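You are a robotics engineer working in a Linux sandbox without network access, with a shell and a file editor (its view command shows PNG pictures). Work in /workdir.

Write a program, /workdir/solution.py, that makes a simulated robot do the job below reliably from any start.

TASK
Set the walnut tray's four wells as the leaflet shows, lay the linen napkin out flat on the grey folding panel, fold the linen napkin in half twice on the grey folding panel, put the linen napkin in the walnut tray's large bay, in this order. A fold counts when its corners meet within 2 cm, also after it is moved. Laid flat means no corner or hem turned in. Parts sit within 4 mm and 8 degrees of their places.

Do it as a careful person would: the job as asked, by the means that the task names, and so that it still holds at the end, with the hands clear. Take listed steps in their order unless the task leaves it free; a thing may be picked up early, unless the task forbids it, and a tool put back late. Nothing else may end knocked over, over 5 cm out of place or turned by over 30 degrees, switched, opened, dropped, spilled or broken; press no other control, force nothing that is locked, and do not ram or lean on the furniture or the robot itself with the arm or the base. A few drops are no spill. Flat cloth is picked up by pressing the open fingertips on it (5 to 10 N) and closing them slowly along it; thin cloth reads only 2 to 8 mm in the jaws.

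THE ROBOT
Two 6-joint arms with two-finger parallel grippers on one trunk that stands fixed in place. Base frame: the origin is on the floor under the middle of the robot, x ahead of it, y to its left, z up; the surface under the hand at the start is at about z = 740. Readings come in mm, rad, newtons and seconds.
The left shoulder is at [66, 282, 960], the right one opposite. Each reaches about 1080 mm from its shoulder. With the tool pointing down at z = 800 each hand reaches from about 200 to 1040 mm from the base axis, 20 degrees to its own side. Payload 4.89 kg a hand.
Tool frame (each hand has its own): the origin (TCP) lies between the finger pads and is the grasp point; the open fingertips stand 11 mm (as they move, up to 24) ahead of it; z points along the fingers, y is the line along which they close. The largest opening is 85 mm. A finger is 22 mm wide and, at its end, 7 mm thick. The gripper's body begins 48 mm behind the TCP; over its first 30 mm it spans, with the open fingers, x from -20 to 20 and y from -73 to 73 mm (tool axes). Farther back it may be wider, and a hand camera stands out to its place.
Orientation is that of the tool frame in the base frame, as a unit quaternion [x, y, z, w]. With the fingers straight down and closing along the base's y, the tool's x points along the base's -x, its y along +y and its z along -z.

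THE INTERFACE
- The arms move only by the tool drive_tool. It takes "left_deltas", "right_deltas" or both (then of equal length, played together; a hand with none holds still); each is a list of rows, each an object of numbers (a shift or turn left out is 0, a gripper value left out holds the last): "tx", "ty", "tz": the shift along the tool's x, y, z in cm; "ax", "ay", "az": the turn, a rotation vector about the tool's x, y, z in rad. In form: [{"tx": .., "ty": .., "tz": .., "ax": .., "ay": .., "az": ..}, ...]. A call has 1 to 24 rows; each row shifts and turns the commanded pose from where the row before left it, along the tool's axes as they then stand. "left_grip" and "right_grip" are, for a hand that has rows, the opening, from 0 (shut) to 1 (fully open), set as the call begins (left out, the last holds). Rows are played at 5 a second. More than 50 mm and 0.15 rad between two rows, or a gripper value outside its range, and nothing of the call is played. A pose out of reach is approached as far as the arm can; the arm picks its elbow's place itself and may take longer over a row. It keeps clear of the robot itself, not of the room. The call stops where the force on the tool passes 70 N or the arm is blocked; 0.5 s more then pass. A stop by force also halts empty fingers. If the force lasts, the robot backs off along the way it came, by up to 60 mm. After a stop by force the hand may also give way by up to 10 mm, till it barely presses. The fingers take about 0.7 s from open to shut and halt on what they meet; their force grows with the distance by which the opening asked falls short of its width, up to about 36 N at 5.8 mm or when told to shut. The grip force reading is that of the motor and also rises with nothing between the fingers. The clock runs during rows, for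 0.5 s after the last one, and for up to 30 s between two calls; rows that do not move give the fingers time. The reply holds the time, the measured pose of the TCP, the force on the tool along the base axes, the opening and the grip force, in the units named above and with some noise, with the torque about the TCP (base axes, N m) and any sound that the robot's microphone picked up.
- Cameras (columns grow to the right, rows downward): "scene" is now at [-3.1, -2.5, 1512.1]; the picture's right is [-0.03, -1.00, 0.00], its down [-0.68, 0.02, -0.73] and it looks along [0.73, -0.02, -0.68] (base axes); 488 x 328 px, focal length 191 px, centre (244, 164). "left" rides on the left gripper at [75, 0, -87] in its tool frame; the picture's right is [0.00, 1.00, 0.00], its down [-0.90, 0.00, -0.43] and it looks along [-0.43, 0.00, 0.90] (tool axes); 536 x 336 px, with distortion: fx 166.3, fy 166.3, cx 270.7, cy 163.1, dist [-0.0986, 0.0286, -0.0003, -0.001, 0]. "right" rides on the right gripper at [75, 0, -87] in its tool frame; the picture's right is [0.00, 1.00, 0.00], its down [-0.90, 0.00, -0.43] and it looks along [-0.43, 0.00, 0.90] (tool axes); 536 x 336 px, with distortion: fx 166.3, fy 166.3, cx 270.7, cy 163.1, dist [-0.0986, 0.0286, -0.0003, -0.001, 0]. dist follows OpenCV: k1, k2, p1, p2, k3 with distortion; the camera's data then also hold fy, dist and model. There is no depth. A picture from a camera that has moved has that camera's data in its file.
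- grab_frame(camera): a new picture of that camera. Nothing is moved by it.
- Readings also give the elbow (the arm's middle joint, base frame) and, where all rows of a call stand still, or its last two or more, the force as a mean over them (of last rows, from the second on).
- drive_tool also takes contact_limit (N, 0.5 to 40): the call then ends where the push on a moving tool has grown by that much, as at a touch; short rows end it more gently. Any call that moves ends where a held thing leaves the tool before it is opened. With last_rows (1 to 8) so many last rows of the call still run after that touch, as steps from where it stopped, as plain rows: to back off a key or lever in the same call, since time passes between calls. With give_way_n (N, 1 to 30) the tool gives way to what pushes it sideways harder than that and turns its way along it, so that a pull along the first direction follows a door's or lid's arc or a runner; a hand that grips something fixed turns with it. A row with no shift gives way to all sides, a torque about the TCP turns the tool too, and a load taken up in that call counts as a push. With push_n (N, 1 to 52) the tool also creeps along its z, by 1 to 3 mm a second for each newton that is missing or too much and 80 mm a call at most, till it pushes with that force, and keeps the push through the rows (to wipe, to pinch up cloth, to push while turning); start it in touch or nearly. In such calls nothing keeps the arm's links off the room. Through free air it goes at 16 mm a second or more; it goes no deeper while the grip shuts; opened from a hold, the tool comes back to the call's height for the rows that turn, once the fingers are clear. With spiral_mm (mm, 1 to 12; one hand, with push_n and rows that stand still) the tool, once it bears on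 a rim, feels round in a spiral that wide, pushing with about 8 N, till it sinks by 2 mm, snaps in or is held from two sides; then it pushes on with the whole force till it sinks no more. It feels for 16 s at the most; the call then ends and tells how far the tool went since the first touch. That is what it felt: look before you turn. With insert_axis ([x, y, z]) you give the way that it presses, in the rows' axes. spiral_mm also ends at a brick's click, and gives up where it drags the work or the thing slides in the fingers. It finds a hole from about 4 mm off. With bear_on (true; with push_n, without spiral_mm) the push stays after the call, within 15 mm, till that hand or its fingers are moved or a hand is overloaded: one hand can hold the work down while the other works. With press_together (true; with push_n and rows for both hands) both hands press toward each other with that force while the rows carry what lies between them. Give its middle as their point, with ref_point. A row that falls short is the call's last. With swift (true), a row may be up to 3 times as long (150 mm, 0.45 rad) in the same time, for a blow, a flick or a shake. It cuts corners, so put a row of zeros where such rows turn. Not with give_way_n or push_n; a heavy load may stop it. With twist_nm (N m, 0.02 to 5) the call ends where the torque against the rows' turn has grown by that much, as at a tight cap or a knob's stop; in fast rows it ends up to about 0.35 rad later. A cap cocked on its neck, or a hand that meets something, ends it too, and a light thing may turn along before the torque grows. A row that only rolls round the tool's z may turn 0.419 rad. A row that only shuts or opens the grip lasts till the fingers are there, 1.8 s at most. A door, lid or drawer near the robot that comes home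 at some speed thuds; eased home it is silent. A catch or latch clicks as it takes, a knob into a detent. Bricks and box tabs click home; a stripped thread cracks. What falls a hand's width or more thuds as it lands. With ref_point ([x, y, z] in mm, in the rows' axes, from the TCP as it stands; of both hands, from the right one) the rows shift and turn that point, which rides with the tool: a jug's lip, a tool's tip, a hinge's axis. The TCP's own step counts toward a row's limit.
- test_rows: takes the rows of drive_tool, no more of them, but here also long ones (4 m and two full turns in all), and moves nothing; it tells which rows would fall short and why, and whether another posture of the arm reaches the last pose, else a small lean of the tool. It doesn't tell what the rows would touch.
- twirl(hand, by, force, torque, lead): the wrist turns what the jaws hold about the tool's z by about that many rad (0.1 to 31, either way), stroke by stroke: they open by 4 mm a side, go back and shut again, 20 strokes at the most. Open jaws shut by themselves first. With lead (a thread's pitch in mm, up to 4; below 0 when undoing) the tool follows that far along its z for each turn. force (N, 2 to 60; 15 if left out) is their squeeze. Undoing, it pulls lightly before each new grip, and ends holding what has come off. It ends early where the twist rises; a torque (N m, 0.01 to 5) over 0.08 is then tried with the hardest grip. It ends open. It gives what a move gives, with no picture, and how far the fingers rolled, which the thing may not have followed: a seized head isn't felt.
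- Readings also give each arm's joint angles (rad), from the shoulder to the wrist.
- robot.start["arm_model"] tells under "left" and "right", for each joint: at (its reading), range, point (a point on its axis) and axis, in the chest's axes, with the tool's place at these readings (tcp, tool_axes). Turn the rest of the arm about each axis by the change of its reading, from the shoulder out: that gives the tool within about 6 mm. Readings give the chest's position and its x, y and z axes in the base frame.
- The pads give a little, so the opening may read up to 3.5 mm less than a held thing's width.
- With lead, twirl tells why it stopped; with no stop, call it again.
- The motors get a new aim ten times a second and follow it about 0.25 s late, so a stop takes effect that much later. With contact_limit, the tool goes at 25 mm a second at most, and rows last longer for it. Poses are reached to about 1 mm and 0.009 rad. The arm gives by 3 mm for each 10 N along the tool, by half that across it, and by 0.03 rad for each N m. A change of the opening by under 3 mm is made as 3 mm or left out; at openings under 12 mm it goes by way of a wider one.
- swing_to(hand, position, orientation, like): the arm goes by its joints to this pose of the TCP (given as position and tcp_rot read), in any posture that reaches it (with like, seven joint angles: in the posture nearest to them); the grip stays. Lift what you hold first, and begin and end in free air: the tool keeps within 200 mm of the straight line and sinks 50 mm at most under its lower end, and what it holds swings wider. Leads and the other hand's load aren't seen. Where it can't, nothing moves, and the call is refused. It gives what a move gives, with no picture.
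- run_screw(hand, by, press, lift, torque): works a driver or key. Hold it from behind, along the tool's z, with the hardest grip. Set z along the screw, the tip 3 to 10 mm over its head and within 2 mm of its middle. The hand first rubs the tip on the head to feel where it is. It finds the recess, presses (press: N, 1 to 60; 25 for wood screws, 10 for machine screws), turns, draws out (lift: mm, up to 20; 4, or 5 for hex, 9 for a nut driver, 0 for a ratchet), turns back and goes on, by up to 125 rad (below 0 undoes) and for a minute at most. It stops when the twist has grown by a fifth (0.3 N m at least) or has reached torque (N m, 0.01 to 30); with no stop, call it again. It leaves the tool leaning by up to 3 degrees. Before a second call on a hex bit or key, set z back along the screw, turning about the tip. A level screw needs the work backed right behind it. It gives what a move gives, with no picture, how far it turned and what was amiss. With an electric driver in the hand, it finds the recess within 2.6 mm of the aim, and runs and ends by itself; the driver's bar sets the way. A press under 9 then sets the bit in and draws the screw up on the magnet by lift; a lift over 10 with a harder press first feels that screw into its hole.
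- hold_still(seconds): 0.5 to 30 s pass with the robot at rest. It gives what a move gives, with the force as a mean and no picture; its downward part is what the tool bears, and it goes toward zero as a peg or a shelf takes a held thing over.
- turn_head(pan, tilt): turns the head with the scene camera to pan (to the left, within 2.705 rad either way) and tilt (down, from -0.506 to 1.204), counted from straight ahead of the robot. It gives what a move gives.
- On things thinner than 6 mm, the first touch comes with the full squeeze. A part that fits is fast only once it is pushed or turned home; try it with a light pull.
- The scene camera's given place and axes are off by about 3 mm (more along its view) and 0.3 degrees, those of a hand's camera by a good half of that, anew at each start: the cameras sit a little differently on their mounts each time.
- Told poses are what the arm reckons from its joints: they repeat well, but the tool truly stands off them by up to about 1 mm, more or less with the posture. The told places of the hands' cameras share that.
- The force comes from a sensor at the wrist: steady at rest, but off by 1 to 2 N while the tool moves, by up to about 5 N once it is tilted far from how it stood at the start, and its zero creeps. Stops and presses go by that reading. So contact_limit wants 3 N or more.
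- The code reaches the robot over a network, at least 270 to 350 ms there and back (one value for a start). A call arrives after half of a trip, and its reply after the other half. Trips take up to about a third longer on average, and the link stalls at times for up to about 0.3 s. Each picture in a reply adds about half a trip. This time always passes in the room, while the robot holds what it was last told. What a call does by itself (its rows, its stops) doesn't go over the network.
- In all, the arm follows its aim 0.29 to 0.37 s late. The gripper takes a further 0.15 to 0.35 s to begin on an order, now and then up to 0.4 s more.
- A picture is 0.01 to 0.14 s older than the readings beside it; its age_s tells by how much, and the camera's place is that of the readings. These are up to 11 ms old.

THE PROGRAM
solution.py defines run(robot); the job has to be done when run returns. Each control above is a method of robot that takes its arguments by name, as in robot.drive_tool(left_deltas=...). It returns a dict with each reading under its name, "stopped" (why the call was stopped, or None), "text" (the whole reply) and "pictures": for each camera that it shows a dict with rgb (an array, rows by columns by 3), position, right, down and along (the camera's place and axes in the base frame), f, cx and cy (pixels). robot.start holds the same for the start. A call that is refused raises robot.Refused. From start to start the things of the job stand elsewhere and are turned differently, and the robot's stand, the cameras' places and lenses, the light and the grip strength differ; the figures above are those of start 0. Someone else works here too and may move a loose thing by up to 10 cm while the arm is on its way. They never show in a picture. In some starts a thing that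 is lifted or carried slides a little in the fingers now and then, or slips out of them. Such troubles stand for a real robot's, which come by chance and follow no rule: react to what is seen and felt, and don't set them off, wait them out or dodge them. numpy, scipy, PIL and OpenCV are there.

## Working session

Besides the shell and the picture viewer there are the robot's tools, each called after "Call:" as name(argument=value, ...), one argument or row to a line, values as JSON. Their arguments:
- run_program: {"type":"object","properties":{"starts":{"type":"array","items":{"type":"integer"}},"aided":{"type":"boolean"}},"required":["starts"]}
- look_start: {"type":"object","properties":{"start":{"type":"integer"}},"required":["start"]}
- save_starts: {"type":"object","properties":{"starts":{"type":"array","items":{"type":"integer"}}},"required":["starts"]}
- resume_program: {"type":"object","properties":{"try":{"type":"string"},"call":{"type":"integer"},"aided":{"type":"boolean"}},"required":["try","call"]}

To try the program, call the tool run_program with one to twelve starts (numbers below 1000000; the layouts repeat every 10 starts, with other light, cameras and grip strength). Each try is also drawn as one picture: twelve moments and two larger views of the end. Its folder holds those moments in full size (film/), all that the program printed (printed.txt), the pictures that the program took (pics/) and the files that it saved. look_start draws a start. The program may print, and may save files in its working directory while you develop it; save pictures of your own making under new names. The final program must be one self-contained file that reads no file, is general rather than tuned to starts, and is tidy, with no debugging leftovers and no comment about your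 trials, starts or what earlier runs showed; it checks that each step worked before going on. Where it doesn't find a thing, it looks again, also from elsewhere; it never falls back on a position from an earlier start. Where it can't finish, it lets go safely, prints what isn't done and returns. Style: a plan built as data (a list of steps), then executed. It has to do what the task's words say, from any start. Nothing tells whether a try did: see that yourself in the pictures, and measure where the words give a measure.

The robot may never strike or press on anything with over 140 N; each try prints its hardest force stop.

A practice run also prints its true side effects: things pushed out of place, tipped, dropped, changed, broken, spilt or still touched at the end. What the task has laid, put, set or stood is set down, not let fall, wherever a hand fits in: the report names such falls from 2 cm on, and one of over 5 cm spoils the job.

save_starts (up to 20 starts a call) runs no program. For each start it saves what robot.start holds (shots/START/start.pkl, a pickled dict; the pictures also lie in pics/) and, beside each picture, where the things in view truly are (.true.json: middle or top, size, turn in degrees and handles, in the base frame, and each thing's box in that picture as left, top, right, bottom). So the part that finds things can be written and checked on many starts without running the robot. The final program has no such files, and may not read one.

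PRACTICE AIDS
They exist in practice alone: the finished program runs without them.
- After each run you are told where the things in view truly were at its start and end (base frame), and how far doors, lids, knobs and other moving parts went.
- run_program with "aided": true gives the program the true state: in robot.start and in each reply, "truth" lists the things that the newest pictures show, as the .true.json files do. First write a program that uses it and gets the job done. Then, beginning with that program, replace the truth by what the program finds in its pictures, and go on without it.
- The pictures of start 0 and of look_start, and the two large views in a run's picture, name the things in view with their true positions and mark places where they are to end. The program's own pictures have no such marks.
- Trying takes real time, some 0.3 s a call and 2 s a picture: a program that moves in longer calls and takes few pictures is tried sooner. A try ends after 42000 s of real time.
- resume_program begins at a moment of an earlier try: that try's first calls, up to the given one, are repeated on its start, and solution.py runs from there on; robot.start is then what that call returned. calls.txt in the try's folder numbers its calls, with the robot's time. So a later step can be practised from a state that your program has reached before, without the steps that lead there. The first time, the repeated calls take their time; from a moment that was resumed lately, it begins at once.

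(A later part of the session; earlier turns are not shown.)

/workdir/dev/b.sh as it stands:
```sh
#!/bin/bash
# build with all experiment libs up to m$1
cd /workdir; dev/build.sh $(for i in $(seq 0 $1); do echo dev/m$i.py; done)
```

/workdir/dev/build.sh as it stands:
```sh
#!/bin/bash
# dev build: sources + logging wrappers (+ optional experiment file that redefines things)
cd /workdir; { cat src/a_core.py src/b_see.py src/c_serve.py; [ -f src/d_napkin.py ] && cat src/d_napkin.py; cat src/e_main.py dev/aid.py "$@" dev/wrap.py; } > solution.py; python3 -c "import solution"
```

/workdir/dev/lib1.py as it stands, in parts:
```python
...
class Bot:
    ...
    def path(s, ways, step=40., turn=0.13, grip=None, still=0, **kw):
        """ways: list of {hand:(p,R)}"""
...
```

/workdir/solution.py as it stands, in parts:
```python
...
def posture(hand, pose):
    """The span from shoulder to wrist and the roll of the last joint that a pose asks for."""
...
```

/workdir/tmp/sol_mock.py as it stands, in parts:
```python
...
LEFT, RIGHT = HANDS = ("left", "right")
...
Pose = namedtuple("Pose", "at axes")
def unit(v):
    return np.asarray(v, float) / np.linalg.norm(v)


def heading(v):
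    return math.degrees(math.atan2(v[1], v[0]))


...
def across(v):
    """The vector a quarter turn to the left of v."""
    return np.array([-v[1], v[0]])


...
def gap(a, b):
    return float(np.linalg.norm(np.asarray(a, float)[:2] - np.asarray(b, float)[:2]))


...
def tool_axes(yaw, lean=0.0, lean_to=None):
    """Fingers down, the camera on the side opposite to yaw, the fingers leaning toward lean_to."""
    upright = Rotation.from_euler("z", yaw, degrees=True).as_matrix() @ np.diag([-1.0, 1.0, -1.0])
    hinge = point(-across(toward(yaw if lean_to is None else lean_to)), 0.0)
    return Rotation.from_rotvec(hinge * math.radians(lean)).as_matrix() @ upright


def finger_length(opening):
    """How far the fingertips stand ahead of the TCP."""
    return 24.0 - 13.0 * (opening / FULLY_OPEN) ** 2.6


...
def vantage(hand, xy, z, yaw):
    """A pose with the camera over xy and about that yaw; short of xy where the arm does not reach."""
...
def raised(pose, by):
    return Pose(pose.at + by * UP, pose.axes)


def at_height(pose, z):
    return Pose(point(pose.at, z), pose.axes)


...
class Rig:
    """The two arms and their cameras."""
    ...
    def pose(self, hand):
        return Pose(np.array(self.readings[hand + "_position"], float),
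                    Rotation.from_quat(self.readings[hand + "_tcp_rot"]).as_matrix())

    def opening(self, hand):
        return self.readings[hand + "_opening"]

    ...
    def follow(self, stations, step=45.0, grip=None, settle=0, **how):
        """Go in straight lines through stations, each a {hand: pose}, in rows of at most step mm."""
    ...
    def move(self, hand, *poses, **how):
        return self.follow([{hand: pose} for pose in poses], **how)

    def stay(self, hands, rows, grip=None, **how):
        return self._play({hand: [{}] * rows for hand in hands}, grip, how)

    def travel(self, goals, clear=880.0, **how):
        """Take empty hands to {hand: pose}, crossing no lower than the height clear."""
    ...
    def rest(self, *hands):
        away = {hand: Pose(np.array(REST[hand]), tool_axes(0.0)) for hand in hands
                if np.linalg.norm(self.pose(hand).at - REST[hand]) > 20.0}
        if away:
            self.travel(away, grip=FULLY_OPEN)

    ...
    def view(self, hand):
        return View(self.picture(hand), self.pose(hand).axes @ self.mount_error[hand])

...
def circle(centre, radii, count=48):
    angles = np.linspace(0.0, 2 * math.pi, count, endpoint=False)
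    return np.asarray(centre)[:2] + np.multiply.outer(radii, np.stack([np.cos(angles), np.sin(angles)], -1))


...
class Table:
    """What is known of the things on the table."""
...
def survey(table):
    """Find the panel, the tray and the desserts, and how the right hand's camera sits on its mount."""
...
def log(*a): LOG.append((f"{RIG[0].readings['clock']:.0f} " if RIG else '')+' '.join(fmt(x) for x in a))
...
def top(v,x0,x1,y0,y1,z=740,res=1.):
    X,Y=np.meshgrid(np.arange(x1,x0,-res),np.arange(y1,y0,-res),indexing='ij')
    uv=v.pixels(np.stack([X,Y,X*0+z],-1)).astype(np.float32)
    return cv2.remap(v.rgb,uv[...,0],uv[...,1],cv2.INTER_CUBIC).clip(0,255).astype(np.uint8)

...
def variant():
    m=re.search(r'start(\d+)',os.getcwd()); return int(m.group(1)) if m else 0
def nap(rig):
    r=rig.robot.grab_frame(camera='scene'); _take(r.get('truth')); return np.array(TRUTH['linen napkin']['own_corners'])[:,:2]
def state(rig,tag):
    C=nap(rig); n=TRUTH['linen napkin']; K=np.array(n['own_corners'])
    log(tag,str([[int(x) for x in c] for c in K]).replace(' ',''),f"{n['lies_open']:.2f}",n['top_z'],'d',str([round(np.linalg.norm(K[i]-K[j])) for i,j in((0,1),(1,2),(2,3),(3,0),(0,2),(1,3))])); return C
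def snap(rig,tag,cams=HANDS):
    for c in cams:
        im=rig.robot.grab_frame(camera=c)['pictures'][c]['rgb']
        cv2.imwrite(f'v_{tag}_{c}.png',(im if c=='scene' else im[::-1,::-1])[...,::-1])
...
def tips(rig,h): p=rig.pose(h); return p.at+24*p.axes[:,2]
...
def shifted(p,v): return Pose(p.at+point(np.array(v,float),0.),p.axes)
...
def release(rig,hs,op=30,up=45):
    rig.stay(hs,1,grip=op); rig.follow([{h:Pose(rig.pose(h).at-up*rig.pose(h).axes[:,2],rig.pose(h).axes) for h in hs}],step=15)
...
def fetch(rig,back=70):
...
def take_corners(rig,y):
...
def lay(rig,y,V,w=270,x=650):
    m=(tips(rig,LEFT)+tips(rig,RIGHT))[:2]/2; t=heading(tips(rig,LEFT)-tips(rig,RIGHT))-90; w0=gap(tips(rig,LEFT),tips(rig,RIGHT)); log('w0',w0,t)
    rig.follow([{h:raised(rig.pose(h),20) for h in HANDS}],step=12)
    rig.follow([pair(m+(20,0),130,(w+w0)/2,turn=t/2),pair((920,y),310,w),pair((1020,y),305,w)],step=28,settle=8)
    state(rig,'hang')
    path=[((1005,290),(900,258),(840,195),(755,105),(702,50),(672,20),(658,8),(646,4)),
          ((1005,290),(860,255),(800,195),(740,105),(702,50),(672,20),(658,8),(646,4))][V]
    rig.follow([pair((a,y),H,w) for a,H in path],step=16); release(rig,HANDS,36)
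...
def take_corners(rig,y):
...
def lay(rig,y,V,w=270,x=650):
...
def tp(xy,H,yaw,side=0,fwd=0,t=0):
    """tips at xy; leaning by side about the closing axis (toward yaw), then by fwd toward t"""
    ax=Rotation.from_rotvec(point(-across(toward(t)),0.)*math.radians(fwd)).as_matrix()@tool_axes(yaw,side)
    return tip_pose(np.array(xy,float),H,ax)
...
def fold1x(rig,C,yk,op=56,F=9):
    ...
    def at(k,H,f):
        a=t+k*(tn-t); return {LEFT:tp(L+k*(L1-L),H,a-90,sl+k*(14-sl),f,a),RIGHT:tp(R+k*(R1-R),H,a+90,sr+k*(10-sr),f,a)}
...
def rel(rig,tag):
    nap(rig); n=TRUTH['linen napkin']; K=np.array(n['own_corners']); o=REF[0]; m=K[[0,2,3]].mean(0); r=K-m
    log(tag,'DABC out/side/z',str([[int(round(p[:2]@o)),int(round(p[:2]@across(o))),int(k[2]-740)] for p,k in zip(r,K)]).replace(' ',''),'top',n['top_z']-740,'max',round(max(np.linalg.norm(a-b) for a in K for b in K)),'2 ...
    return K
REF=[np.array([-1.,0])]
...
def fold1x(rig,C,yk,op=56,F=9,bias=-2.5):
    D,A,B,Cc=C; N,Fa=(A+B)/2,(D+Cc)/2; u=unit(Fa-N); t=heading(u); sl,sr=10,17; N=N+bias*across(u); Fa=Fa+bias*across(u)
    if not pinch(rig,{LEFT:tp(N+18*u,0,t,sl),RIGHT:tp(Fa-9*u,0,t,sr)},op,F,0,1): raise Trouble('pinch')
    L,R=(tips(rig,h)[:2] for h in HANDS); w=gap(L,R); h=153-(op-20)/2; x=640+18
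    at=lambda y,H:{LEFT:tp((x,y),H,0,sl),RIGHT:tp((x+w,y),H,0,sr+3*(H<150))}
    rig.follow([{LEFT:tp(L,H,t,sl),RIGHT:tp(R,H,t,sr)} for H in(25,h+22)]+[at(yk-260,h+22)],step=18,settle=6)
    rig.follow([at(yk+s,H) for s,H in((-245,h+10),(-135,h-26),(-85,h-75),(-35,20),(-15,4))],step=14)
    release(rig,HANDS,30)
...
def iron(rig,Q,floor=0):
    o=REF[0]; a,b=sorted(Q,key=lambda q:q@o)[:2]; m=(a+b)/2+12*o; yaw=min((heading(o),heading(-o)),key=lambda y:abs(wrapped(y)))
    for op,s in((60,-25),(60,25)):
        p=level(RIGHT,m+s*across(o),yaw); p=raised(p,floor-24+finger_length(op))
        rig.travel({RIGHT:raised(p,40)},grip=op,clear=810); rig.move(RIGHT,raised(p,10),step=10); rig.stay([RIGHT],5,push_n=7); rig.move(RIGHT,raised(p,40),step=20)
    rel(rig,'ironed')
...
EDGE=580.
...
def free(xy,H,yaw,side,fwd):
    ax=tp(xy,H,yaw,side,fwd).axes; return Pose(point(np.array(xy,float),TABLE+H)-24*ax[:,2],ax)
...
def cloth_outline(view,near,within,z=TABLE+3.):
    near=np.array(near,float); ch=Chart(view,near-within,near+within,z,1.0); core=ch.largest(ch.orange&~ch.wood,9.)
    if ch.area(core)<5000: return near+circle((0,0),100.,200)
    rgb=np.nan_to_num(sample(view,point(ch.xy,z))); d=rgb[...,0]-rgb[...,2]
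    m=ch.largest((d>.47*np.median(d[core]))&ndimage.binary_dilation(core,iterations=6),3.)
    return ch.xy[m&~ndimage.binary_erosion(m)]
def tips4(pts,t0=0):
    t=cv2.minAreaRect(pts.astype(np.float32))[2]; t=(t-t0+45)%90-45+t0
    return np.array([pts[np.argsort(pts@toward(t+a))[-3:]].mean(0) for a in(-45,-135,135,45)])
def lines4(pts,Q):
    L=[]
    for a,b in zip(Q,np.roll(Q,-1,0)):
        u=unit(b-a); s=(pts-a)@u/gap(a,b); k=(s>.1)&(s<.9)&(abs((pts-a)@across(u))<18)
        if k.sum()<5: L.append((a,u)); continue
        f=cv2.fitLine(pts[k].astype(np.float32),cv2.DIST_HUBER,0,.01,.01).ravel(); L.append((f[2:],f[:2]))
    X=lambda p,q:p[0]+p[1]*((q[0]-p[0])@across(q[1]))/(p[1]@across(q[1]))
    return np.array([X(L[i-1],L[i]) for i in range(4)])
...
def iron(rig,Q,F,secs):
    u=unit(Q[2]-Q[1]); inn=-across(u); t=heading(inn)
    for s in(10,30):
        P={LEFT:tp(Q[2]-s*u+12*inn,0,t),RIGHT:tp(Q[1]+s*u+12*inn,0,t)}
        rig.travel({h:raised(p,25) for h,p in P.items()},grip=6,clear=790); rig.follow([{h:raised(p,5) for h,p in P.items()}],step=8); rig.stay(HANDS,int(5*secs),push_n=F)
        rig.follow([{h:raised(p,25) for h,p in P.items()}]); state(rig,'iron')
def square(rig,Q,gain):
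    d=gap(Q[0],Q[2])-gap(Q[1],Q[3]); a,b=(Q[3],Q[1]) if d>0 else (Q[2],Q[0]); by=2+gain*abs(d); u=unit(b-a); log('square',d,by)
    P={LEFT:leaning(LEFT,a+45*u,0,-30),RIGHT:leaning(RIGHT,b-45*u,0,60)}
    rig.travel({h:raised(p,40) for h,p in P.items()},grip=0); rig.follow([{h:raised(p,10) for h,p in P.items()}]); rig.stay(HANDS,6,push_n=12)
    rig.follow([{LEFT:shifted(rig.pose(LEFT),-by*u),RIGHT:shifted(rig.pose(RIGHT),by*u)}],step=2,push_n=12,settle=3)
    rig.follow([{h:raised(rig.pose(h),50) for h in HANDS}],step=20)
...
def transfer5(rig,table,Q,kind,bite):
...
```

```bash
cd /workdir; cat > dev/m8.py <<'EOF'

def topview(rig,tag,c,half=190,z=1060,t0=0):
    rig.follow([{h:at_height(rig.pose(h),max(840,rig.pose(h).at[2])) for h in HANDS}],step=30)
    rig.travel({LEFT:Pose(np.array([600,330,930.]),tool_axes(0)),RIGHT:vantage(RIGHT,np.array([min(c[0]-.1*(z-740),c[0]-half+.4*(z-740)),c[1]]),z,0)},grip=85,clear=840)
    v=rig.view(RIGHT); im=top(v,c[0]-half,c[0]+half,c[1]-half,c[1]+half,742,half/190)[...,::-1].copy()
    C=state(rig,tag)
    for i,p in enumerate(C): cv2.circle(im,(int((c[1]+half-p[1])*190/half),int((c[0]+half-p[0])*190/half)),2,[(0,0,255),(0,255,0),(255,0,0),(255,255,255)][i],-1)
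    cv2.imwrite(f'v_{tag}_top.png',im)
    pts=cloth_outline(v,c,220); Q=tips4(pts,t0); Ln=lines4(pts,Q); log('   seen',str(Q.round().astype(int).tolist()).replace(' ',''),'lines',str(Ln.round().astype(int).tolist()).replace(' ','')); return Q,Ln
def hem_grasp(rig,Ln,shelf,bite):
    u=unit(Ln[2]-Ln[1]); inn=-across(u); near=(Ln[1]+Ln[2])/2; w=gap(Ln[1],Ln[2]); ym=near[1]; yr,yl=ym-w/2+16,ym+w/2-18; s=13; op=70; X=EDGE-4
    P=lambda xy,yaw,H=0: raised(tp(xy,H,yaw),finger_length(op)-24)
    R,L=free((X,yr),17 if shelf else 8,90,s,90),free((X,yl),8,-90,s,90)
    pre=lambda p,yaw: Pose(p.at+(-40,0,110),tp((0,0),0,yaw,s,45).axes)
    if shelf:
        rig.travel({RIGHT:pre(R,90)},grip=40,clear=850); rig.move(RIGHT,shifted(R,(-30,0))); rig.move(RIGHT,R,step=10,contact_limit=6); log('shelf',rig.pose(RIGHT).at-R.at)
    else: rig.rest(RIGHT)
    p=near+74*inn; t=heading(inn)
    rig.travel({LEFT:P(p,t,45)},grip=op,clear=850); rig.move(LEFT,P(p,t,10),step=12); rig.stay([LEFT],6,push_n=8); H=rig.pose(LEFT).at[2]-P(p,0).at[2]
    rig.move(LEFT,P((X-bite+74,ym),0,H),step=7,push_n=8,settle=1); rig.move(LEFT,raised(rig.pose(LEFT),70),step=20); state(rig,'slid')
    G={LEFT:L} if shelf else {LEFT:L,RIGHT:R}
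    rig.travel({h:pre(p,-90 if h==LEFT else 90) for h,p in G.items()},grip=60,clear=850); rig.follow([{h:shifted(p,(-45,0)) for h,p in G.items()}]); snap(rig,'e0',[LEFT])
    rig.follow([G],step=10,contact_limit=6); log('scoop',[rig.pose(h).at-p.at for h,p in G.items()]); snap(rig,'e1')
    rig.stay(HANDS,2,grip=0); log('edge',rig.opening(LEFT),rig.opening(RIGHT)); C=state(rig,'gripped'); snap(rig,'e2',[RIGHT])
    return lambda x,H,f,dy=0:{LEFT:free((x,yl+dy),H,-90,s,f),RIGHT:free((x,yr+dy),H,90,s,f)},yr,X-C[1:3,0].mean()
def fold2k(rig,at,yr,bite):
    rig.follow([at(*p) for p in((582,50,70),(590,110,35),(595,150,10),(640,140,-5),(700,90,-20))],step=16,settle=2); snap(rig,'c1',[RIGHT]); C=state(rig,'half')
    e=(C[0]+C[3])/2; dy=e[1]+2-(yr-16); x=e[0]-bite
    rig.follow([at(x-17,42,-30,dy)],step=10); C=state(rig,'over'); e=(C[0]+C[3])/2; dy=e[1]+2-(yr-16); x=e[0]-bite
    rig.follow([at(x,16,-33,dy)],step=8); REF[0]=np.array([1.,0]); rel(rig,'down'); log('bite',bite,'off',[tips(rig,h) for h in HANDS],x); snap(rig,'c2',[RIGHT])
    release(rig,HANDS,16)
def fold2s(rig,at,yr,bite):
    rig.follow([at(*p) for p in((582,50,70),(605,115,35),(660,230,15),(660,325,0),(565,315,0))],step=22,settle=8); state(rig,'hang')
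    rig.follow([at(*p) for p in((576,293,0),(676,260,0),(736,196,5),(790,140,15),(760,120,30))],step=16,settle=2); snap(rig,'c1',[RIGHT]); C=state(rig,'half')
    e=(C[0]+C[3])/2; dy=e[1]+2-(yr-16); x=e[0]+bite
    rig.follow([at(x+51,75,40,dy),at(x+15,36,55,dy)],step=12); C=state(rig,'over'); e=(C[0]+C[3])/2; dy=e[1]+2-(yr-16); x=e[0]+bite
    rig.follow([at(x,16,55,dy)],step=10); rel(rig,'down'); log('bite',bite); snap(rig,'c2',[RIGHT])
    release(rig,HANDS,16)
def run(robot):
    rig=Rig(robot); table=Table(rig); survey(table); py=TRUTH['grey folding panel']['top'][1]; y=py+25; V=variant()//10; L=variant()%10==4
    fetch(rig,35); take_corners(rig,y); lay(rig,y,9); Q,_=topview(rig,'a3',(785,y)); yk=min(py+198,15)
    iron(rig,Q); Q,_=topview(rig,'a4',(785,y))
    square(rig,Q,.46); Q,Ln=topview(rig,'a5',(785,y))
    fold1x(rig,nap(rig),yk,bias=0); Q,Ln=topview(rig,'b4',(790,yk-75))
    g=hem_grasp(rig,Ln,L,[20,16,20][V%3])
    (fold2k if V%2==0 else fold2s)(rig,*g); Q,Ln=topview(rig,'c4',(720,yk-75),130,1000); rel(rig,'FOLD'); rig.rest(LEFT)
    bay=transfer5(rig,table,Ln,'diag',30); topview(rig,'d4',bay,130,1000); rel(rig,'TRAY')
EOF
dev/b.sh 8; cat tmp/mk.py; python3 tmp/mk.py; for v in 540 554; do S=/workdir/tmp/sol_mock.py V=$v python3 dev/mock.py 0 | tail -5; done; grep -n "UNREACH" log.txt tmp/log.txt 2>/dev/null | head
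```

```text
import re
s=open('/workdir/solution.py').read()
s=s.replace("table=Table(rig); survey(table);","table=Table(rig); table.tray=Tray(814,-429,92);")
open('/workdir/tmp/sol_mock.py','w').write(s)
0 calls 114 t 328
0 calls 116 t 330
```

```bash
cd /workdir; cat dev/mock.py; cat > tmp/r.py <<'EOF'
import sys; sys.path.insert(0,'/workdir')
from solution import *
for h,yaw,y in((LEFT,-90,6),(RIGHT,90,-116)):
  for x,H,f in((576,8,90),(582,50,70),(590,110,35),(595,150,10),(640,140,-5),(700,90,-20),(745,42,-30),(762,16,-33),(762,16,-40),(762,16,-50),(780,16,-33)):
    print(h,x,H,f,np.round(posture(h,free((x,y),H,yaw,13,f))))
EOF
python3 tmp/r.py
```

```text
"""kinematic mock: python3 dev/mock.py [layouts]; catches python errors, reach problems"""
import sys,pickle,json,glob,os,copy,numpy as np,runpy
from scipy.spatial.transform import Rotation as Rot
class Refused(Exception): pass
class Mock:
    Refused=Refused
    def __init__(s,n,G):
        s.G=G; s.start=pickle.load(open(f'/workdir/shots/{n}/start.pkl','rb'))
        s.T=json.load(open(glob.glob(f'/workdir/shots/{n}/pics/*scene*.true.json')[0]))['things']; s.start['truth']=s.T
        s.st={k:v for k,v in s.start.items() if k not in('pictures',)}; s.t=0; s.n=0; s.warn=set()
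    def drive_tool(s,**a):
        json.dumps(a); s.n+=1; L=set()
        for h in('left','right'):
            if h+'_deltas' not in a: continue
            rows=a[h+'_deltas']; assert 1<=len(rows)<=24; L.add(len(rows))
            p=np.array(s.st[h+'_position']); R=Rot.from_quat(s.st[h+'_tcp_rot']).as_matrix()
            for r in rows:
                d=np.array([r.get(k,0) for k in('tx','ty','tz')])*10; w=np.array([r.get(k,0) for k in('ax','ay','az')])
                assert np.linalg.norm(d)<=50.01 and np.linalg.norm(w)<=.1501,(d,w)
                p=p+R@d; R=R@Rot.from_rotvec(w).as_matrix()
                sp=s.G['posture'](h,s.G['Pose'](p,R))
                if (sp[0]>811 or abs(sp[1])>173) and s.n not in s.warn: s.warn.add(s.n); print('  !!reach call',s.n,h,np.round(p),np.round(sp))
            s.st[h+'_position']=list(p); s.st[h+'_tcp_rot']=list(Rot.from_matrix(R).as_quat())
            hd=s.__dict__.setdefault('held',{})
            if h in hd and a.get(h+'_grip',0)*85>hd[h]['size'][0]+4: hd.pop(h)
            if h in hd: hd[h]['centre'][:2]=[float(x) for x in p[:2]]; hd[h]['tilt']=0
            elif h+'_grip' in a and p[2]<830:
                for t in s.T:
                    if 'size' in t and 'centre' in t and t['size'][0]<60 and np.hypot(*(p[:2]-t['centre'][:2]))<10 and a[h+'_grip']*85<t['size'][0]: hd[h]=t
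            if h+'_grip' in a: assert 0<=a[h+'_grip']<=1; s.st[h+'_opening']=max(a[h+'_grip']*85,2)
        assert len(L)==1; s.t+=L.pop()*.2+.85; s.st['clock']=s.t
        return dict(s.st)
    def grab_frame(s,camera):
        s.t+=.5; return dict(pictures={camera:s.start['pictures'][camera]},truth=copy.deepcopy(s.T),stopped=None)
    def __getattr__(s,k): return lambda **a: dict(s.st)
if __name__=='__main__':
    D='/workdir/tmp/m_start'+os.environ.get('V','0'); os.makedirs(D,exist_ok=True); G=runpy.run_path(os.environ.get('S','/workdir/solution.py')); os.chdir(D)
    import io,contextlib
    for n in [int(x) for x in sys.argv[1:]] or range(10):
        m=Mock(n,G); f=io.StringIO()
        with contextlib.redirect_stdout(f): G['run'](m)
        print(n,'calls',m.n,'t',round(m.t),*[l for l in f.getvalue().split('\n') if 'Error' in l or 'line' in l or ('!!' in l and 'V' not in os.environ)][:4])
left 576 8 90 [520. -90.]
left 582 50 70 [432. -78.]
left 590 110 35 [425. -67.]
left 595 150 10 [518. -67.]
left 640 140 -5 [613. -70.]
left 700 90 -20 [717. -74.]
left 745 42 -30 [793. -76.]
left 762 16 -33 [820. -77.]
left 762 16 -40 [850. -79.]
left 762 16 -50 [891. -81.]
left 780 16 -33 [837. -77.]
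right 576 8 90 [453.  90.]
right 582 50 70 [358.  83.]
right 590 110 35 [355.  77.]
right 595 150 10 [463.  78.]
right 640 140 -5 [567.  80.]
right 700 90 -20 [677.  82.]
right 745 42 -30 [757.  83.]
right 762 16 -33 [785.  84.]
right 762 16 -40 [816.  84.]
right 762 16 -50 [858.  85.]
right 780 16 -33 [802.  84.]
```

```bash
cd /workdir; python3 - <<'EOF'
s=open('dev/m8.py').read()
s=s.replace("s=13; op=70; X=EDGE-4","s,sl=11,22; op=70; X=EDGE-4").replace("free((X,yl),8,-90,s,90)","free((X-2,yl),8,-90,sl,90)").replace("free((x,yl+dy),H,-90,s,f)","free((x-2*math.sin(math.radians(f)),yl+dy),H,-90,sl,f)").replace("tp((0,0),0,yaw,s,45)","tp((0,0),0,yaw,s if yaw>0 else sl,45)")
open('dev/m8.py','w').write(s)
EOF
dev/b.sh 8; python3 tmp/mk.py; for v in 540 554; do S=/workdir/tmp/sol_mock.py V=$v python3 dev/mock.py 0 | tail -5; done
```

```text
0 calls 114 t 328
0 calls 116 t 330
```

Call:
run_program(
  starts=[540,544,550,554,560,564,570,574,580,584,590,594],
  aided=true,
)

```text
start 540: the program ran to its end; ended at 289 s after 151 calls; force stops 0; side effects: linen napkin on the floor; picture: runs/033_start540/film.png
truly, at the start (base frame, mm): walnut tray middle [814.0, -429.0, 748.0], turned 92.0 degrees; espresso tumbler middle [742.0, 311.0, 773.0], turned -92.0 degrees; mousse glass middle [641.0, 291.0, 771.0], turned -137.0 degrees; fluted cake middle [738.0, 148.0, 765.0], turned -48.0 degrees; pistachio macaron middle [805.0, 165.0, 756.0], turned -179.0 degrees; raspberry macaron middle [764.0, 431.0, 751.0], turned -95.0 degrees; linen napkin middle [1008.0, 349.0, 749.0], its own corners [[986.0, 214.0, 741.0], [872.0, 244.0, 742.0], [1000.0, 499.0, 777.0], [1082.0, 463.0, 741.0]], 45% lying open; grey folding panel top [830.0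, -100.0, 740.0], turned 0.0 degrees; walnut tray's large bay top [776.0, -431.0, 747.0], turned 92.0 degrees; slate platter middle [730.0, 215.0, 742.0], turned -90.0 degrees
truly, at the end (base frame, mm): walnut tray middle [814.0, -429.0, 748.0], turned 92.0 degrees; espresso tumbler middle [742.0, 311.0, 773.0], turned -92.0 degrees; mousse glass middle [641.0, 291.0, 771.0], turned -137.0 degrees; fluted cake middle [738.0, 148.0, 765.0], turned -48.0 degrees; pistachio macaron middle [805.0, 165.0, 756.0], turned -179.0 degrees; raspberry macaron middle [764.0, 431.0, 751.0], turned -95.0 degrees; linen napkin middle [594.0, 82.0, 15.0], its own corners [[547.0, 58.0, 26.0], [618.0, -36.0, 1.0], [599.0, -55.0, 2.0], [642.0, 99.0, 1.0]], 21% lying open; grey folding panel top [830.0, -100.0, 740.0], turned 0.0 degrees; walnut tray's large bay top [776.0, -431.0, 747.0], turned 92.0 degrees; slate platter middle [730.0, 215.0, 742.0], turned -90.0 degrees; leaflet middle [1143.0, -233.0, 873.0], turned -97.0 degrees

start 544: the program ran to its end; ended at 291 s after 153 calls; force stops 0; side effects: none; picture: runs/033_start544/film.png
truly, at the start (base frame, mm): walnut tray middle [831.0, -428.0, 748.0], turned 103.0 degrees; espresso tumbler middle [789.0, 310.0, 773.0], turned 23.0 degrees; mousse glass middle [645.0, 137.0, 771.0], turned 39.0 degrees; fluted cake middle [797.0, 220.0, 765.0], turned 148.0 degrees; pistachio macaron middle [643.0, 223.0, 756.0], turned 111.0 degrees; raspberry macaron middle [724.0, 409.0, 751.0], turned 125.0 degrees; linen napkin middle [983.0, 324.0, 749.0], its own corners [[999.0, 182.0, 741.0], [868.0, 201.0, 742.0], [905.0, 474.0, 741.0], [1053.0, 450.0, 741.0]], 48% lying open; grey folding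 panel top [830.0, -100.0, 740.0], turned 0.0 degrees; walnut tray's large bay top [794.0, -437.0, 747.0], turned 103.0 degrees; slate platter middle [716.0, 220.0, 742.0], turned -95.0 degrees
truly, at the end (base frame, mm): walnut tray middle [831.0, -428.0, 748.0], turned 103.0 degrees; espresso tumbler middle [789.0, 310.0, 773.0], turned 23.0 degrees; mousse glass middle [645.0, 137.0, 771.0], turned 39.0 degrees; fluted cake middle [797.0, 220.0, 765.0], turned 148.0 degrees; pistachio macaron middle [643.0, 223.0, 756.0], turned 111.0 degrees; raspberry macaron middle [724.0, 409.0, 751.0], turned 125.0 degrees; linen napkin middle [762.0, -466.0, 760.0], its own corners [[764.0, -558.0, 748.0], [737.0, -421.0, 764.0], [728.0, -405.0, 762.0], [778.0, -503.0, 748.0]], 21% lying open; grey folding panel top [830.0, -100.0, 740.0], turned 0.0 degrees; walnut tray's large bay top [794.0, -437.0, 747.0], turned 103.0 degrees; slate platter middle [716.0, 220.0, 742.0], turned -95.0 degrees; leaflet middle [1145.0, -243.0, 873.0], turned -85.0 degrees

start 550: the program ran to its end; ended at 316 s after 154 calls; force stops 0; side effects: linen napkin on the floor; picture: runs/033_start550/film.png
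truly, at the start (base frame, mm): walnut tray middle [814.0, -429.0, 748.0], turned 92.0 degrees; espresso tumbler middle [742.0, 311.0, 773.0], turned -92.0 degrees; mousse glass middle [641.0, 291.0, 771.0], turned -137.0 degrees; fluted cake middle [738.0, 148.0, 765.0], turned -48.0 degrees; pistachio macaron middle [805.0, 165.0, 756.0], turned -179.0 degrees; raspberry macaron middle [764.0, 431.0, 751.0], turned -95.0 degrees; linen napkin middle [1008.0, 349.0, 749.0], its own corners [[986.0, 214.0, 741.0], [872.0, 244.0, 742.0], [1000.0, 499.0, 777.0], [1082.0, 463.0, 741.0]], 45% lying open; grey folding panel top [830.0, -100.0, 740.0], turned 0.0 degrees; walnut tray's large bay top [776.0, -431.0, 747.0], turned 92.0 degrees; slate platter middle [730.0, 215.0, 742.0], turned -90.0 degrees
truly, at the end (base frame, mm): walnut tray middle [814.0, -429.0, 748.0], turned 92.0 degrees; espresso tumbler middle [742.0, 311.0, 773.0], turned -92.0 degrees; mousse glass middle [586.0, 315.0, 766.0], turned -138.0 degrees; fluted cake middle [738.0, 148.0, 765.0], turned -48.0 degrees; pistachio macaron middle [805.0, 165.0, 756.0], turned -179.0 degrees; raspberry macaron middle [764.0, 431.0, 751.0], turned -95.0 degrees; linen napkin middle [560.0, 13.0, 11.0], its own corners [[630.0, 131.0, 4.0], [562.0, -135.0, 27.0], [544.0, -138.0, 22.0], [634.0, 135.0, 2.0]], 27% lying open; grey folding panel top [830.0, -100.0, 740.0], turned 0.0 degrees; walnut tray's large bay top [776.0, -431.0, 747.0], turned 92.0 degrees; slate platter middle [730.0, 215.0, 742.0], turned -90.0 degrees; leaflet middle [1143.0, -233.0, 873.0], turned -97.0 degrees

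start 554: the program ran to its end; ended at 304 s after 156 calls; force stops 0; side effects: none; picture: runs/033_start554/film.png
truly, at the start (base frame, mm): walnut tray middle [831.0, -428.0, 748.0], turned 103.0 degrees; espresso tumbler middle [789.0, 310.0, 773.0], turned 23.0 degrees; mousse glass middle [645.0, 137.0, 771.0], turned 39.0 degrees; fluted cake middle [797.0, 220.0, 765.0], turned 148.0 degrees; pistachio macaron middle [643.0, 223.0, 756.0], turned 111.0 degrees; raspberry macaron middle [724.0, 409.0, 751.0], turned 125.0 degrees; linen napkin middle [983.0, 324.0, 749.0], its own corners [[999.0, 182.0, 741.0], [868.0, 201.0, 742.0], [905.0, 474.0, 741.0], [1053.0, 450.0, 741.0]], 48% lying open; grey folding panel top [830.0, -100.0, 740.0], turned 0.0 degrees; walnut tray's large bay top [794.0, -437.0, 747.0], turned 103.0 degrees; slate platter middle [716.0, 220.0, 742.0], turned -95.0 degrees
truly, at the end (base frame, mm): walnut tray middle [831.0, -428.0, 748.0], turned 103.0 degrees; espresso tumbler middle [789.0, 310.0, 773.0], turned 23.0 degrees; mousse glass middle [644.0, 137.0, 771.0], turned 39.0 degrees; fluted cake middle [797.0, 220.0, 765.0], turned 148.0 degrees; pistachio macaron middle [642.0, 223.0, 756.0], turned 111.0 degrees; raspberry macaron middle [724.0, 409.0, 751.0], turned 125.0 degrees; linen napkin middle [788.0, -425.0, 755.0], its own corners [[816.0, -496.0, 748.0], [831.0, -458.0, 751.0], [842.0, -454.0, 748.0], [808.0, -479.0, 748.0]], 29% lying open; grey folding panel top [830.0, -100.0, 740.0], turned 0.0 degrees; walnut tray's large bay top [794.0, -437.0, 747.0], turned 103.0 degrees; slate platter middle [715.0, 220.0, 742.0], turned -95.0 degrees; leaflet middle [1145.0, -243.0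, 873.0], turned -85.0 degrees

start 560: the program ran to its end; ended at 295 s after 152 calls; force stops 0; side effects: linen napkin on the floor; picture: runs/033_start560/film.png
truly, at the start (base frame, mm): walnut tray middle [814.0, -429.0, 748.0], turned 92.0 degrees; espresso tumbler middle [742.0, 311.0, 773.0], turned -92.0 degrees; mousse glass middle [641.0, 291.0, 771.0], turned -137.0 degrees; fluted cake middle [738.0, 148.0, 765.0], turned -48.0 degrees; pistachio macaron middle [805.0, 165.0, 756.0], turned -179.0 degrees; raspberry macaron middle [764.0, 431.0, 751.0], turned -95.0 degrees; linen napkin middle [1008.0, 349.0, 749.0], its own corners [[986.0, 214.0, 741.0], [872.0, 244.0, 742.0], [1000.0, 499.0, 777.0], [1082.0, 463.0, 741.0]], 45% lying open; grey folding panel top [830.0, -100.0, 740.0], turned 0.0 degrees; walnut tray's large bay top [776.0, -431.0, 747.0], turned 92.0 degrees; slate platter middle [730.0, 215.0, 742.0], turned -90.0 degrees
truly, at the end (base frame, mm): walnut tray middle [861.0, -464.0, 748.0], turned 92.0 degrees; espresso tumbler middle [742.0, 311.0, 773.0], turned -92.0 degrees; mousse glass middle [641.0, 291.0, 771.0], turned -137.0 degrees; fluted cake middle [738.0, 148.0, 765.0], turned -48.0 degrees; pistachio macaron middle [805.0, 165.0, 756.0], turned -179.0 degrees; raspberry macaron middle [764.0, 431.0, 751.0], turned -95.0 degrees; linen napkin middle [615.0, 42.0, 13.0], its own corners [[707.0, 8.0, 1.0], [608.0, -74.0, 6.0], [607.0, -65.0, 3.0], [711.0, 48.0, 1.0]], 25% lying open; grey folding panel top [830.0, -100.0, 740.0], turned 0.0 degrees; walnut tray's large bay top [823.0, -465.0, 747.0], turned 92.0 degrees; slate platter middle [730.0, 215.0, 742.0], turned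 -90.0 degrees; leaflet middle [1143.0, -233.0, 873.0], turned -97.0 degrees

start 564: the program ran to its end; ended at 296 s after 153 calls; force stops 0; side effects: linen napkin on the floor; picture: runs/033_start564/film.png
truly, at the start (base frame, mm): walnut tray middle [831.0, -428.0, 748.0], turned 103.0 degrees; espresso tumbler middle [789.0, 310.0, 773.0], turned 23.0 degrees; mousse glass middle [645.0, 137.0, 771.0], turned 39.0 degrees; fluted cake middle [797.0, 220.0, 765.0], turned 148.0 degrees; pistachio macaron middle [643.0, 223.0, 756.0], turned 111.0 degrees; raspberry macaron middle [724.0, 409.0, 751.0], turned 125.0 degrees; linen napkin middle [983.0, 324.0, 749.0], its own corners [[999.0, 182.0, 741.0], [868.0, 201.0, 742.0], [905.0, 474.0, 741.0], [1053.0, 450.0, 741.0]], 48% lying open; grey folding panel top [830.0, -100.0, 740.0], turned 0.0 degrees; walnut tray's large bay top [794.0, -437.0, 747.0], turned 103.0 degrees; slate platter middle [716.0, 220.0, 742.0], turned -95.0 degrees
truly, at the end (base frame, mm): walnut tray middle [831.0, -428.0, 748.0], turned 103.0 degrees; espresso tumbler middle [789.0, 310.0, 773.0], turned 23.0 degrees; mousse glass middle [645.0, 137.0, 771.0], turned 39.0 degrees; fluted cake middle [797.0, 220.0, 765.0], turned 148.0 degrees; pistachio macaron middle [643.0, 223.0, 756.0], turned 111.0 degrees; raspberry macaron middle [724.0, 409.0, 751.0], turned 125.0 degrees; linen napkin middle [600.0, 84.0, 18.0], its own corners [[578.0, 3.0, 6.0], [619.0, -8.0, 1.0], [619.0, -12.0, 4.0], [629.0, 38.0, 32.0]], 14% lying open; grey folding panel top [830.0, -100.0, 740.0], turned 0.0 degrees; walnut tray's large bay top [794.0, -437.0, 747.0], turned 103.0 degrees; slate platter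 middle [716.0, 220.0, 742.0], turned -95.0 degrees; leaflet middle [1145.0, -243.0, 873.0], turned -85.0 degrees

start 570: the program ran to its end; ended at 299 s after 154 calls; force stops 0; side effects: linen napkin on the floor; picture: runs/033_start570/film.png
truly, at the start (base frame, mm): walnut tray middle [814.0, -429.0, 748.0], turned 92.0 degrees; espresso tumbler middle [742.0, 311.0, 773.0], turned -92.0 degrees; mousse glass middle [641.0, 291.0, 771.0], turned -137.0 degrees; fluted cake middle [738.0, 148.0, 765.0], turned -48.0 degrees; pistachio macaron middle [805.0, 165.0, 756.0], turned -179.0 degrees; raspberry macaron middle [764.0, 431.0, 751.0], turned -95.0 degrees; linen napkin middle [1008.0, 349.0, 749.0], its own corners [[986.0, 214.0, 741.0], [872.0, 244.0, 742.0], [1000.0, 499.0, 777.0], [1082.0, 463.0, 741.0]], 45% lying open; grey folding panel top [830.0, -100.0, 740.0], turned 0.0 degrees; walnut tray's large bay top [776.0, -431.0, 747.0], turned 92.0 degrees; slate platter middle [730.0, 215.0, 742.0], turned -90.0 degrees
truly, at the end (base frame, mm): walnut tray middle [814.0, -429.0, 748.0], turned 92.0 degrees; espresso tumbler middle [742.0, 311.0, 773.0], turned -92.0 degrees; mousse glass middle [591.0, 322.0, 766.0], turned -153.0 degrees; fluted cake middle [738.0, 148.0, 765.0], turned -48.0 degrees; pistachio macaron middle [805.0, 165.0, 756.0], turned -179.0 degrees; raspberry macaron middle [764.0, 431.0, 751.0], turned -95.0 degrees; linen napkin middle [568.0, -4.0, 12.0], its own corners [[643.0, 98.0, 2.0], [512.0, -154.0, 20.0], [541.0, -161.0, 24.0], [644.0, 112.0, 1.0]], 25% lying open; grey folding panel top [830.0, -100.0, 740.0], turned 0.0 degrees; walnut tray's large bay top [776.0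, -431.0, 747.0], turned 92.0 degrees; slate platter middle [730.0, 215.0, 742.0], turned -90.0 degrees; leaflet middle [1143.0, -233.0, 873.0], turned -97.0 degrees

start 574: the program ran to its end; ended at 307 s after 157 calls; force stops 0; side effects: linen napkin on the floor; picture: runs/033_start574/film.png
truly, at the start (base frame, mm): walnut tray middle [831.0, -428.0, 748.0], turned 103.0 degrees; espresso tumbler middle [789.0, 310.0, 773.0], turned 23.0 degrees; mousse glass middle [645.0, 137.0, 771.0], turned 39.0 degrees; fluted cake middle [797.0, 220.0, 765.0], turned 148.0 degrees; pistachio macaron middle [643.0, 223.0, 756.0], turned 111.0 degrees; raspberry macaron middle [724.0, 409.0, 751.0], turned 125.0 degrees; linen napkin middle [983.0, 324.0, 749.0], its own corners [[999.0, 182.0, 741.0], [868.0, 201.0, 742.0], [905.0, 474.0, 741.0], [1053.0, 450.0, 741.0]], 48% lying open; grey folding panel top [830.0, -100.0, 740.0], turned 0.0 degrees; walnut tray's large bay top [794.0, -437.0, 747.0], turned 103.0 degrees; slate platter middle [716.0, 220.0, 742.0], turned -95.0 degrees
truly, at the end (base frame, mm): walnut tray middle [831.0, -428.0, 748.0], turned 103.0 degrees; espresso tumbler middle [789.0, 310.0, 773.0], turned 23.0 degrees; mousse glass middle [644.0, 137.0, 771.0], turned 39.0 degrees; fluted cake middle [797.0, 220.0, 765.0], turned 148.0 degrees; pistachio macaron middle [642.0, 223.0, 756.0], turned 111.0 degrees; raspberry macaron middle [724.0, 409.0, 751.0], turned 125.0 degrees; linen napkin middle [580.0, -15.0, 10.0], its own corners [[637.0, 55.0, 4.0], [508.0, -155.0, 12.0], [565.0, -155.0, 14.0], [660.0, 119.0, 2.0]], 35% lying open; grey folding panel top [830.0, -100.0, 740.0], turned 0.0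 degrees; walnut tray's large bay top [794.0, -437.0, 747.0], turned 103.0 degrees; slate platter middle [715.0, 220.0, 742.0], turned -95.0 degrees; leaflet middle [1145.0, -243.0, 873.0], turned -85.0 degrees

start 580: the program ran to its end; ended at 286 s after 151 calls; force stops 0; side effects: none; picture: runs/033_start580/film.png
truly, at the start (base frame, mm): walnut tray middle [814.0, -429.0, 748.0], turned 92.0 degrees; espresso tumbler middle [742.0, 311.0, 773.0], turned -92.0 degrees; mousse glass middle [641.0, 291.0, 771.0], turned -137.0 degrees; fluted cake middle [738.0, 148.0, 765.0], turned -48.0 degrees; pistachio macaron middle [805.0, 165.0, 756.0], turned -179.0 degrees; raspberry macaron middle [764.0, 431.0, 751.0], turned -95.0 degrees; linen napkin middle [1008.0, 349.0, 749.0], its own corners [[986.0, 214.0, 741.0], [872.0, 244.0, 742.0], [1000.0, 499.0, 777.0], [1082.0, 463.0, 741.0]], 45% lying open; grey folding panel top [830.0, -100.0, 740.0], turned 0.0 degrees; walnut tray's large bay top [776.0, -431.0, 747.0], turned 92.0 degrees; slate platter middle [730.0, 215.0, 742.0], turned -90.0 degrees
truly, at the end (base frame, mm): walnut tray middle [814.0, -429.0, 748.0], turned 92.0 degrees; espresso tumbler middle [742.0, 311.0, 773.0], turned -92.0 degrees; mousse glass middle [641.0, 291.0, 771.0], turned -137.0 degrees; fluted cake middle [738.0, 148.0, 765.0], turned -48.0 degrees; pistachio macaron middle [805.0, 165.0, 756.0], turned -179.0 degrees; raspberry macaron middle [764.0, 431.0, 751.0], turned -95.0 degrees; linen napkin middle [778.0, -416.0, 754.0], its own corners [[791.0, -478.0, 747.0], [847.0, -436.0, 748.0], [855.0, -435.0, 748.0], [788.0, -427.0, 749.0]], 30% lying open; grey folding panel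 top [830.0, -100.0, 740.0], turned 0.0 degrees; walnut tray's large bay top [776.0, -431.0, 747.0], turned 92.0 degrees; slate platter middle [730.0, 215.0, 742.0], turned -90.0 degrees; leaflet middle [1143.0, -233.0, 873.0], turned -97.0 degrees

start 584: the program ran to its end; ended at 281 s after 153 calls; force stops 0; side effects: none; picture: runs/033_start584/film.png
truly, at the start (base frame, mm): walnut tray middle [831.0, -428.0, 748.0], turned 103.0 degrees; espresso tumbler middle [789.0, 310.0, 773.0], turned 23.0 degrees; mousse glass middle [645.0, 137.0, 771.0], turned 39.0 degrees; fluted cake middle [797.0, 220.0, 765.0], turned 148.0 degrees; pistachio macaron middle [643.0, 223.0, 756.0], turned 111.0 degrees; raspberry macaron middle [724.0, 409.0, 751.0], turned 125.0 degrees; linen napkin middle [983.0, 324.0, 749.0], its own corners [[999.0, 182.0, 741.0], [868.0, 201.0, 742.0], [905.0, 474.0, 741.0], [1053.0, 450.0, 741.0]], 48% lying open; grey folding panel top [830.0, -100.0, 740.0], turned 0.0 degrees; walnut tray's large bay top [794.0, -437.0, 747.0], turned 103.0 degrees; slate platter middle [716.0, 220.0, 742.0], turned -95.0 degrees
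truly, at the end (base frame, mm): walnut tray middle [831.0, -428.0, 748.0], turned 103.0 degrees; espresso tumbler middle [789.0, 310.0, 773.0], turned 23.0 degrees; mousse glass middle [645.0, 137.0, 771.0], turned 39.0 degrees; fluted cake middle [797.0, 220.0, 765.0], turned 148.0 degrees; pistachio macaron middle [643.0, 223.0, 756.0], turned 111.0 degrees; raspberry macaron middle [724.0, 409.0, 751.0], turned 125.0 degrees; linen napkin middle [755.0, -481.0, 758.0], its own corners [[787.0, -568.0, 762.0], [746.0, -443.0, 754.0], [754.0, -434.0, 753.0], [762.0, -532.0, 748.0]], 21% lying open; grey folding panel top [830.0, -100.0, 740.0], turned 0.0 degrees; walnut tray's large bay top [794.0, -437.0, 747.0], turned 103.0 degrees; slate platter middle [716.0, 220.0, 742.0], turned -95.0 degrees; leaflet middle [1145.0, -243.0, 873.0], turned -85.0 degrees

start 590: the program ran to its end; ended at 292 s after 154 calls; force stops 0; side effects: none; picture: runs/033_start590/film.png
truly, at the start (base frame, mm): walnut tray middle [814.0, -429.0, 748.0], turned 92.0 degrees; espresso tumbler middle [742.0, 311.0, 773.0], turned -92.0 degrees; mousse glass middle [641.0, 291.0, 771.0], turned -137.0 degrees; fluted cake middle [738.0, 148.0, 765.0], turned -48.0 degrees; pistachio macaron middle [805.0, 165.0, 756.0], turned -179.0 degrees; raspberry macaron middle [764.0, 431.0, 751.0], turned -95.0 degrees; linen napkin middle [1008.0, 349.0, 749.0], its own corners [[986.0, 214.0, 741.0], [872.0, 244.0, 742.0], [1000.0, 499.0, 777.0], [1082.0, 463.0, 741.0]], 45% lying open; grey folding panel top [830.0, -100.0, 740.0], turned 0.0 degrees; walnut tray's large bay top [776.0, -431.0, 747.0], turned 92.0 degrees; slate platter middle [730.0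, 215.0, 742.0], turned -90.0 degrees
truly, at the end (base frame, mm): walnut tray middle [814.0, -429.0, 748.0], turned 92.0 degrees; espresso tumbler middle [742.0, 311.0, 773.0], turned -92.0 degrees; mousse glass middle [594.0, 320.0, 766.0], turned -137.0 degrees; fluted cake middle [738.0, 148.0, 765.0], turned -48.0 degrees; pistachio macaron middle [805.0, 165.0, 756.0], turned -179.0 degrees; raspberry macaron middle [764.0, 431.0, 751.0], turned -95.0 degrees; linen napkin middle [600.0, -7.0, 721.0], its own corners [[606.0, -88.0, 741.0], [593.0, -140.0, 748.0], [582.0, -51.0, 582.0], [623.0, -89.0, 743.0]], 21% lying open; grey folding panel top [830.0, -100.0, 740.0], turned 0.0 degrees; walnut tray's large bay top [776.0, -431.0, 747.0], turned 92.0 degrees; slate platter middle [730.0, 215.0, 742.0], turned -90.0 degrees; leaflet middle [1143.0, -233.0, 873.0], turned -97.0 degrees

start 594: the program ran to its end; ended at 305 s after 156 calls; force stops 0; side effects: linen napkin on the floor; picture: runs/033_start594/film.png
truly, at the start (base frame, mm): walnut tray middle [831.0, -428.0, 748.0], turned 103.0 degrees; espresso tumbler middle [789.0, 310.0, 773.0], turned 23.0 degrees; mousse glass middle [645.0, 137.0, 771.0], turned 39.0 degrees; fluted cake middle [797.0, 220.0, 765.0], turned 148.0 degrees; pistachio macaron middle [643.0, 223.0, 756.0], turned 111.0 degrees; raspberry macaron middle [724.0, 409.0, 751.0], turned 125.0 degrees; linen napkin middle [983.0, 324.0, 749.0], its own corners [[999.0, 182.0, 741.0], [868.0, 201.0, 742.0], [905.0, 474.0, 741.0], [1053.0, 450.0, 741.0]], 48% lying open; grey folding panel top [830.0, -100.0, 740.0], turned 0.0 degrees; walnut tray's large bay top [794.0, -437.0, 747.0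], turned 103.0 degrees; slate platter middle [716.0, 220.0, 742.0], turned -95.0 degrees
truly, at the end (base frame, mm): walnut tray middle [831.0, -428.0, 748.0], turned 103.0 degrees; espresso tumbler middle [789.0, 310.0, 773.0], turned 23.0 degrees; mousse glass middle [645.0, 137.0, 771.0], turned 38.0 degrees; fluted cake middle [797.0, 220.0, 765.0], turned 148.0 degrees; pistachio macaron middle [642.0, 223.0, 756.0], turned 111.0 degrees; raspberry macaron middle [724.0, 409.0, 751.0], turned 125.0 degrees; linen napkin middle [560.0, 5.0, 9.0], its own corners [[525.0, 161.0, 1.0], [492.0, -142.0, 10.0], [496.0, -135.0, 3.0], [598.0, 144.0, 10.0]], 31% lying open; grey folding panel top [830.0, -100.0, 740.0], turned 0.0 degrees; walnut tray's large bay top [794.0, -437.0, 747.0], turned 103.0 degrees; slate platter middle [715.0, 220.0, 742.0], turned -95.0 degrees; leaflet middle [1145.0, -243.0, 873.0], turned -85.0 degrees
```

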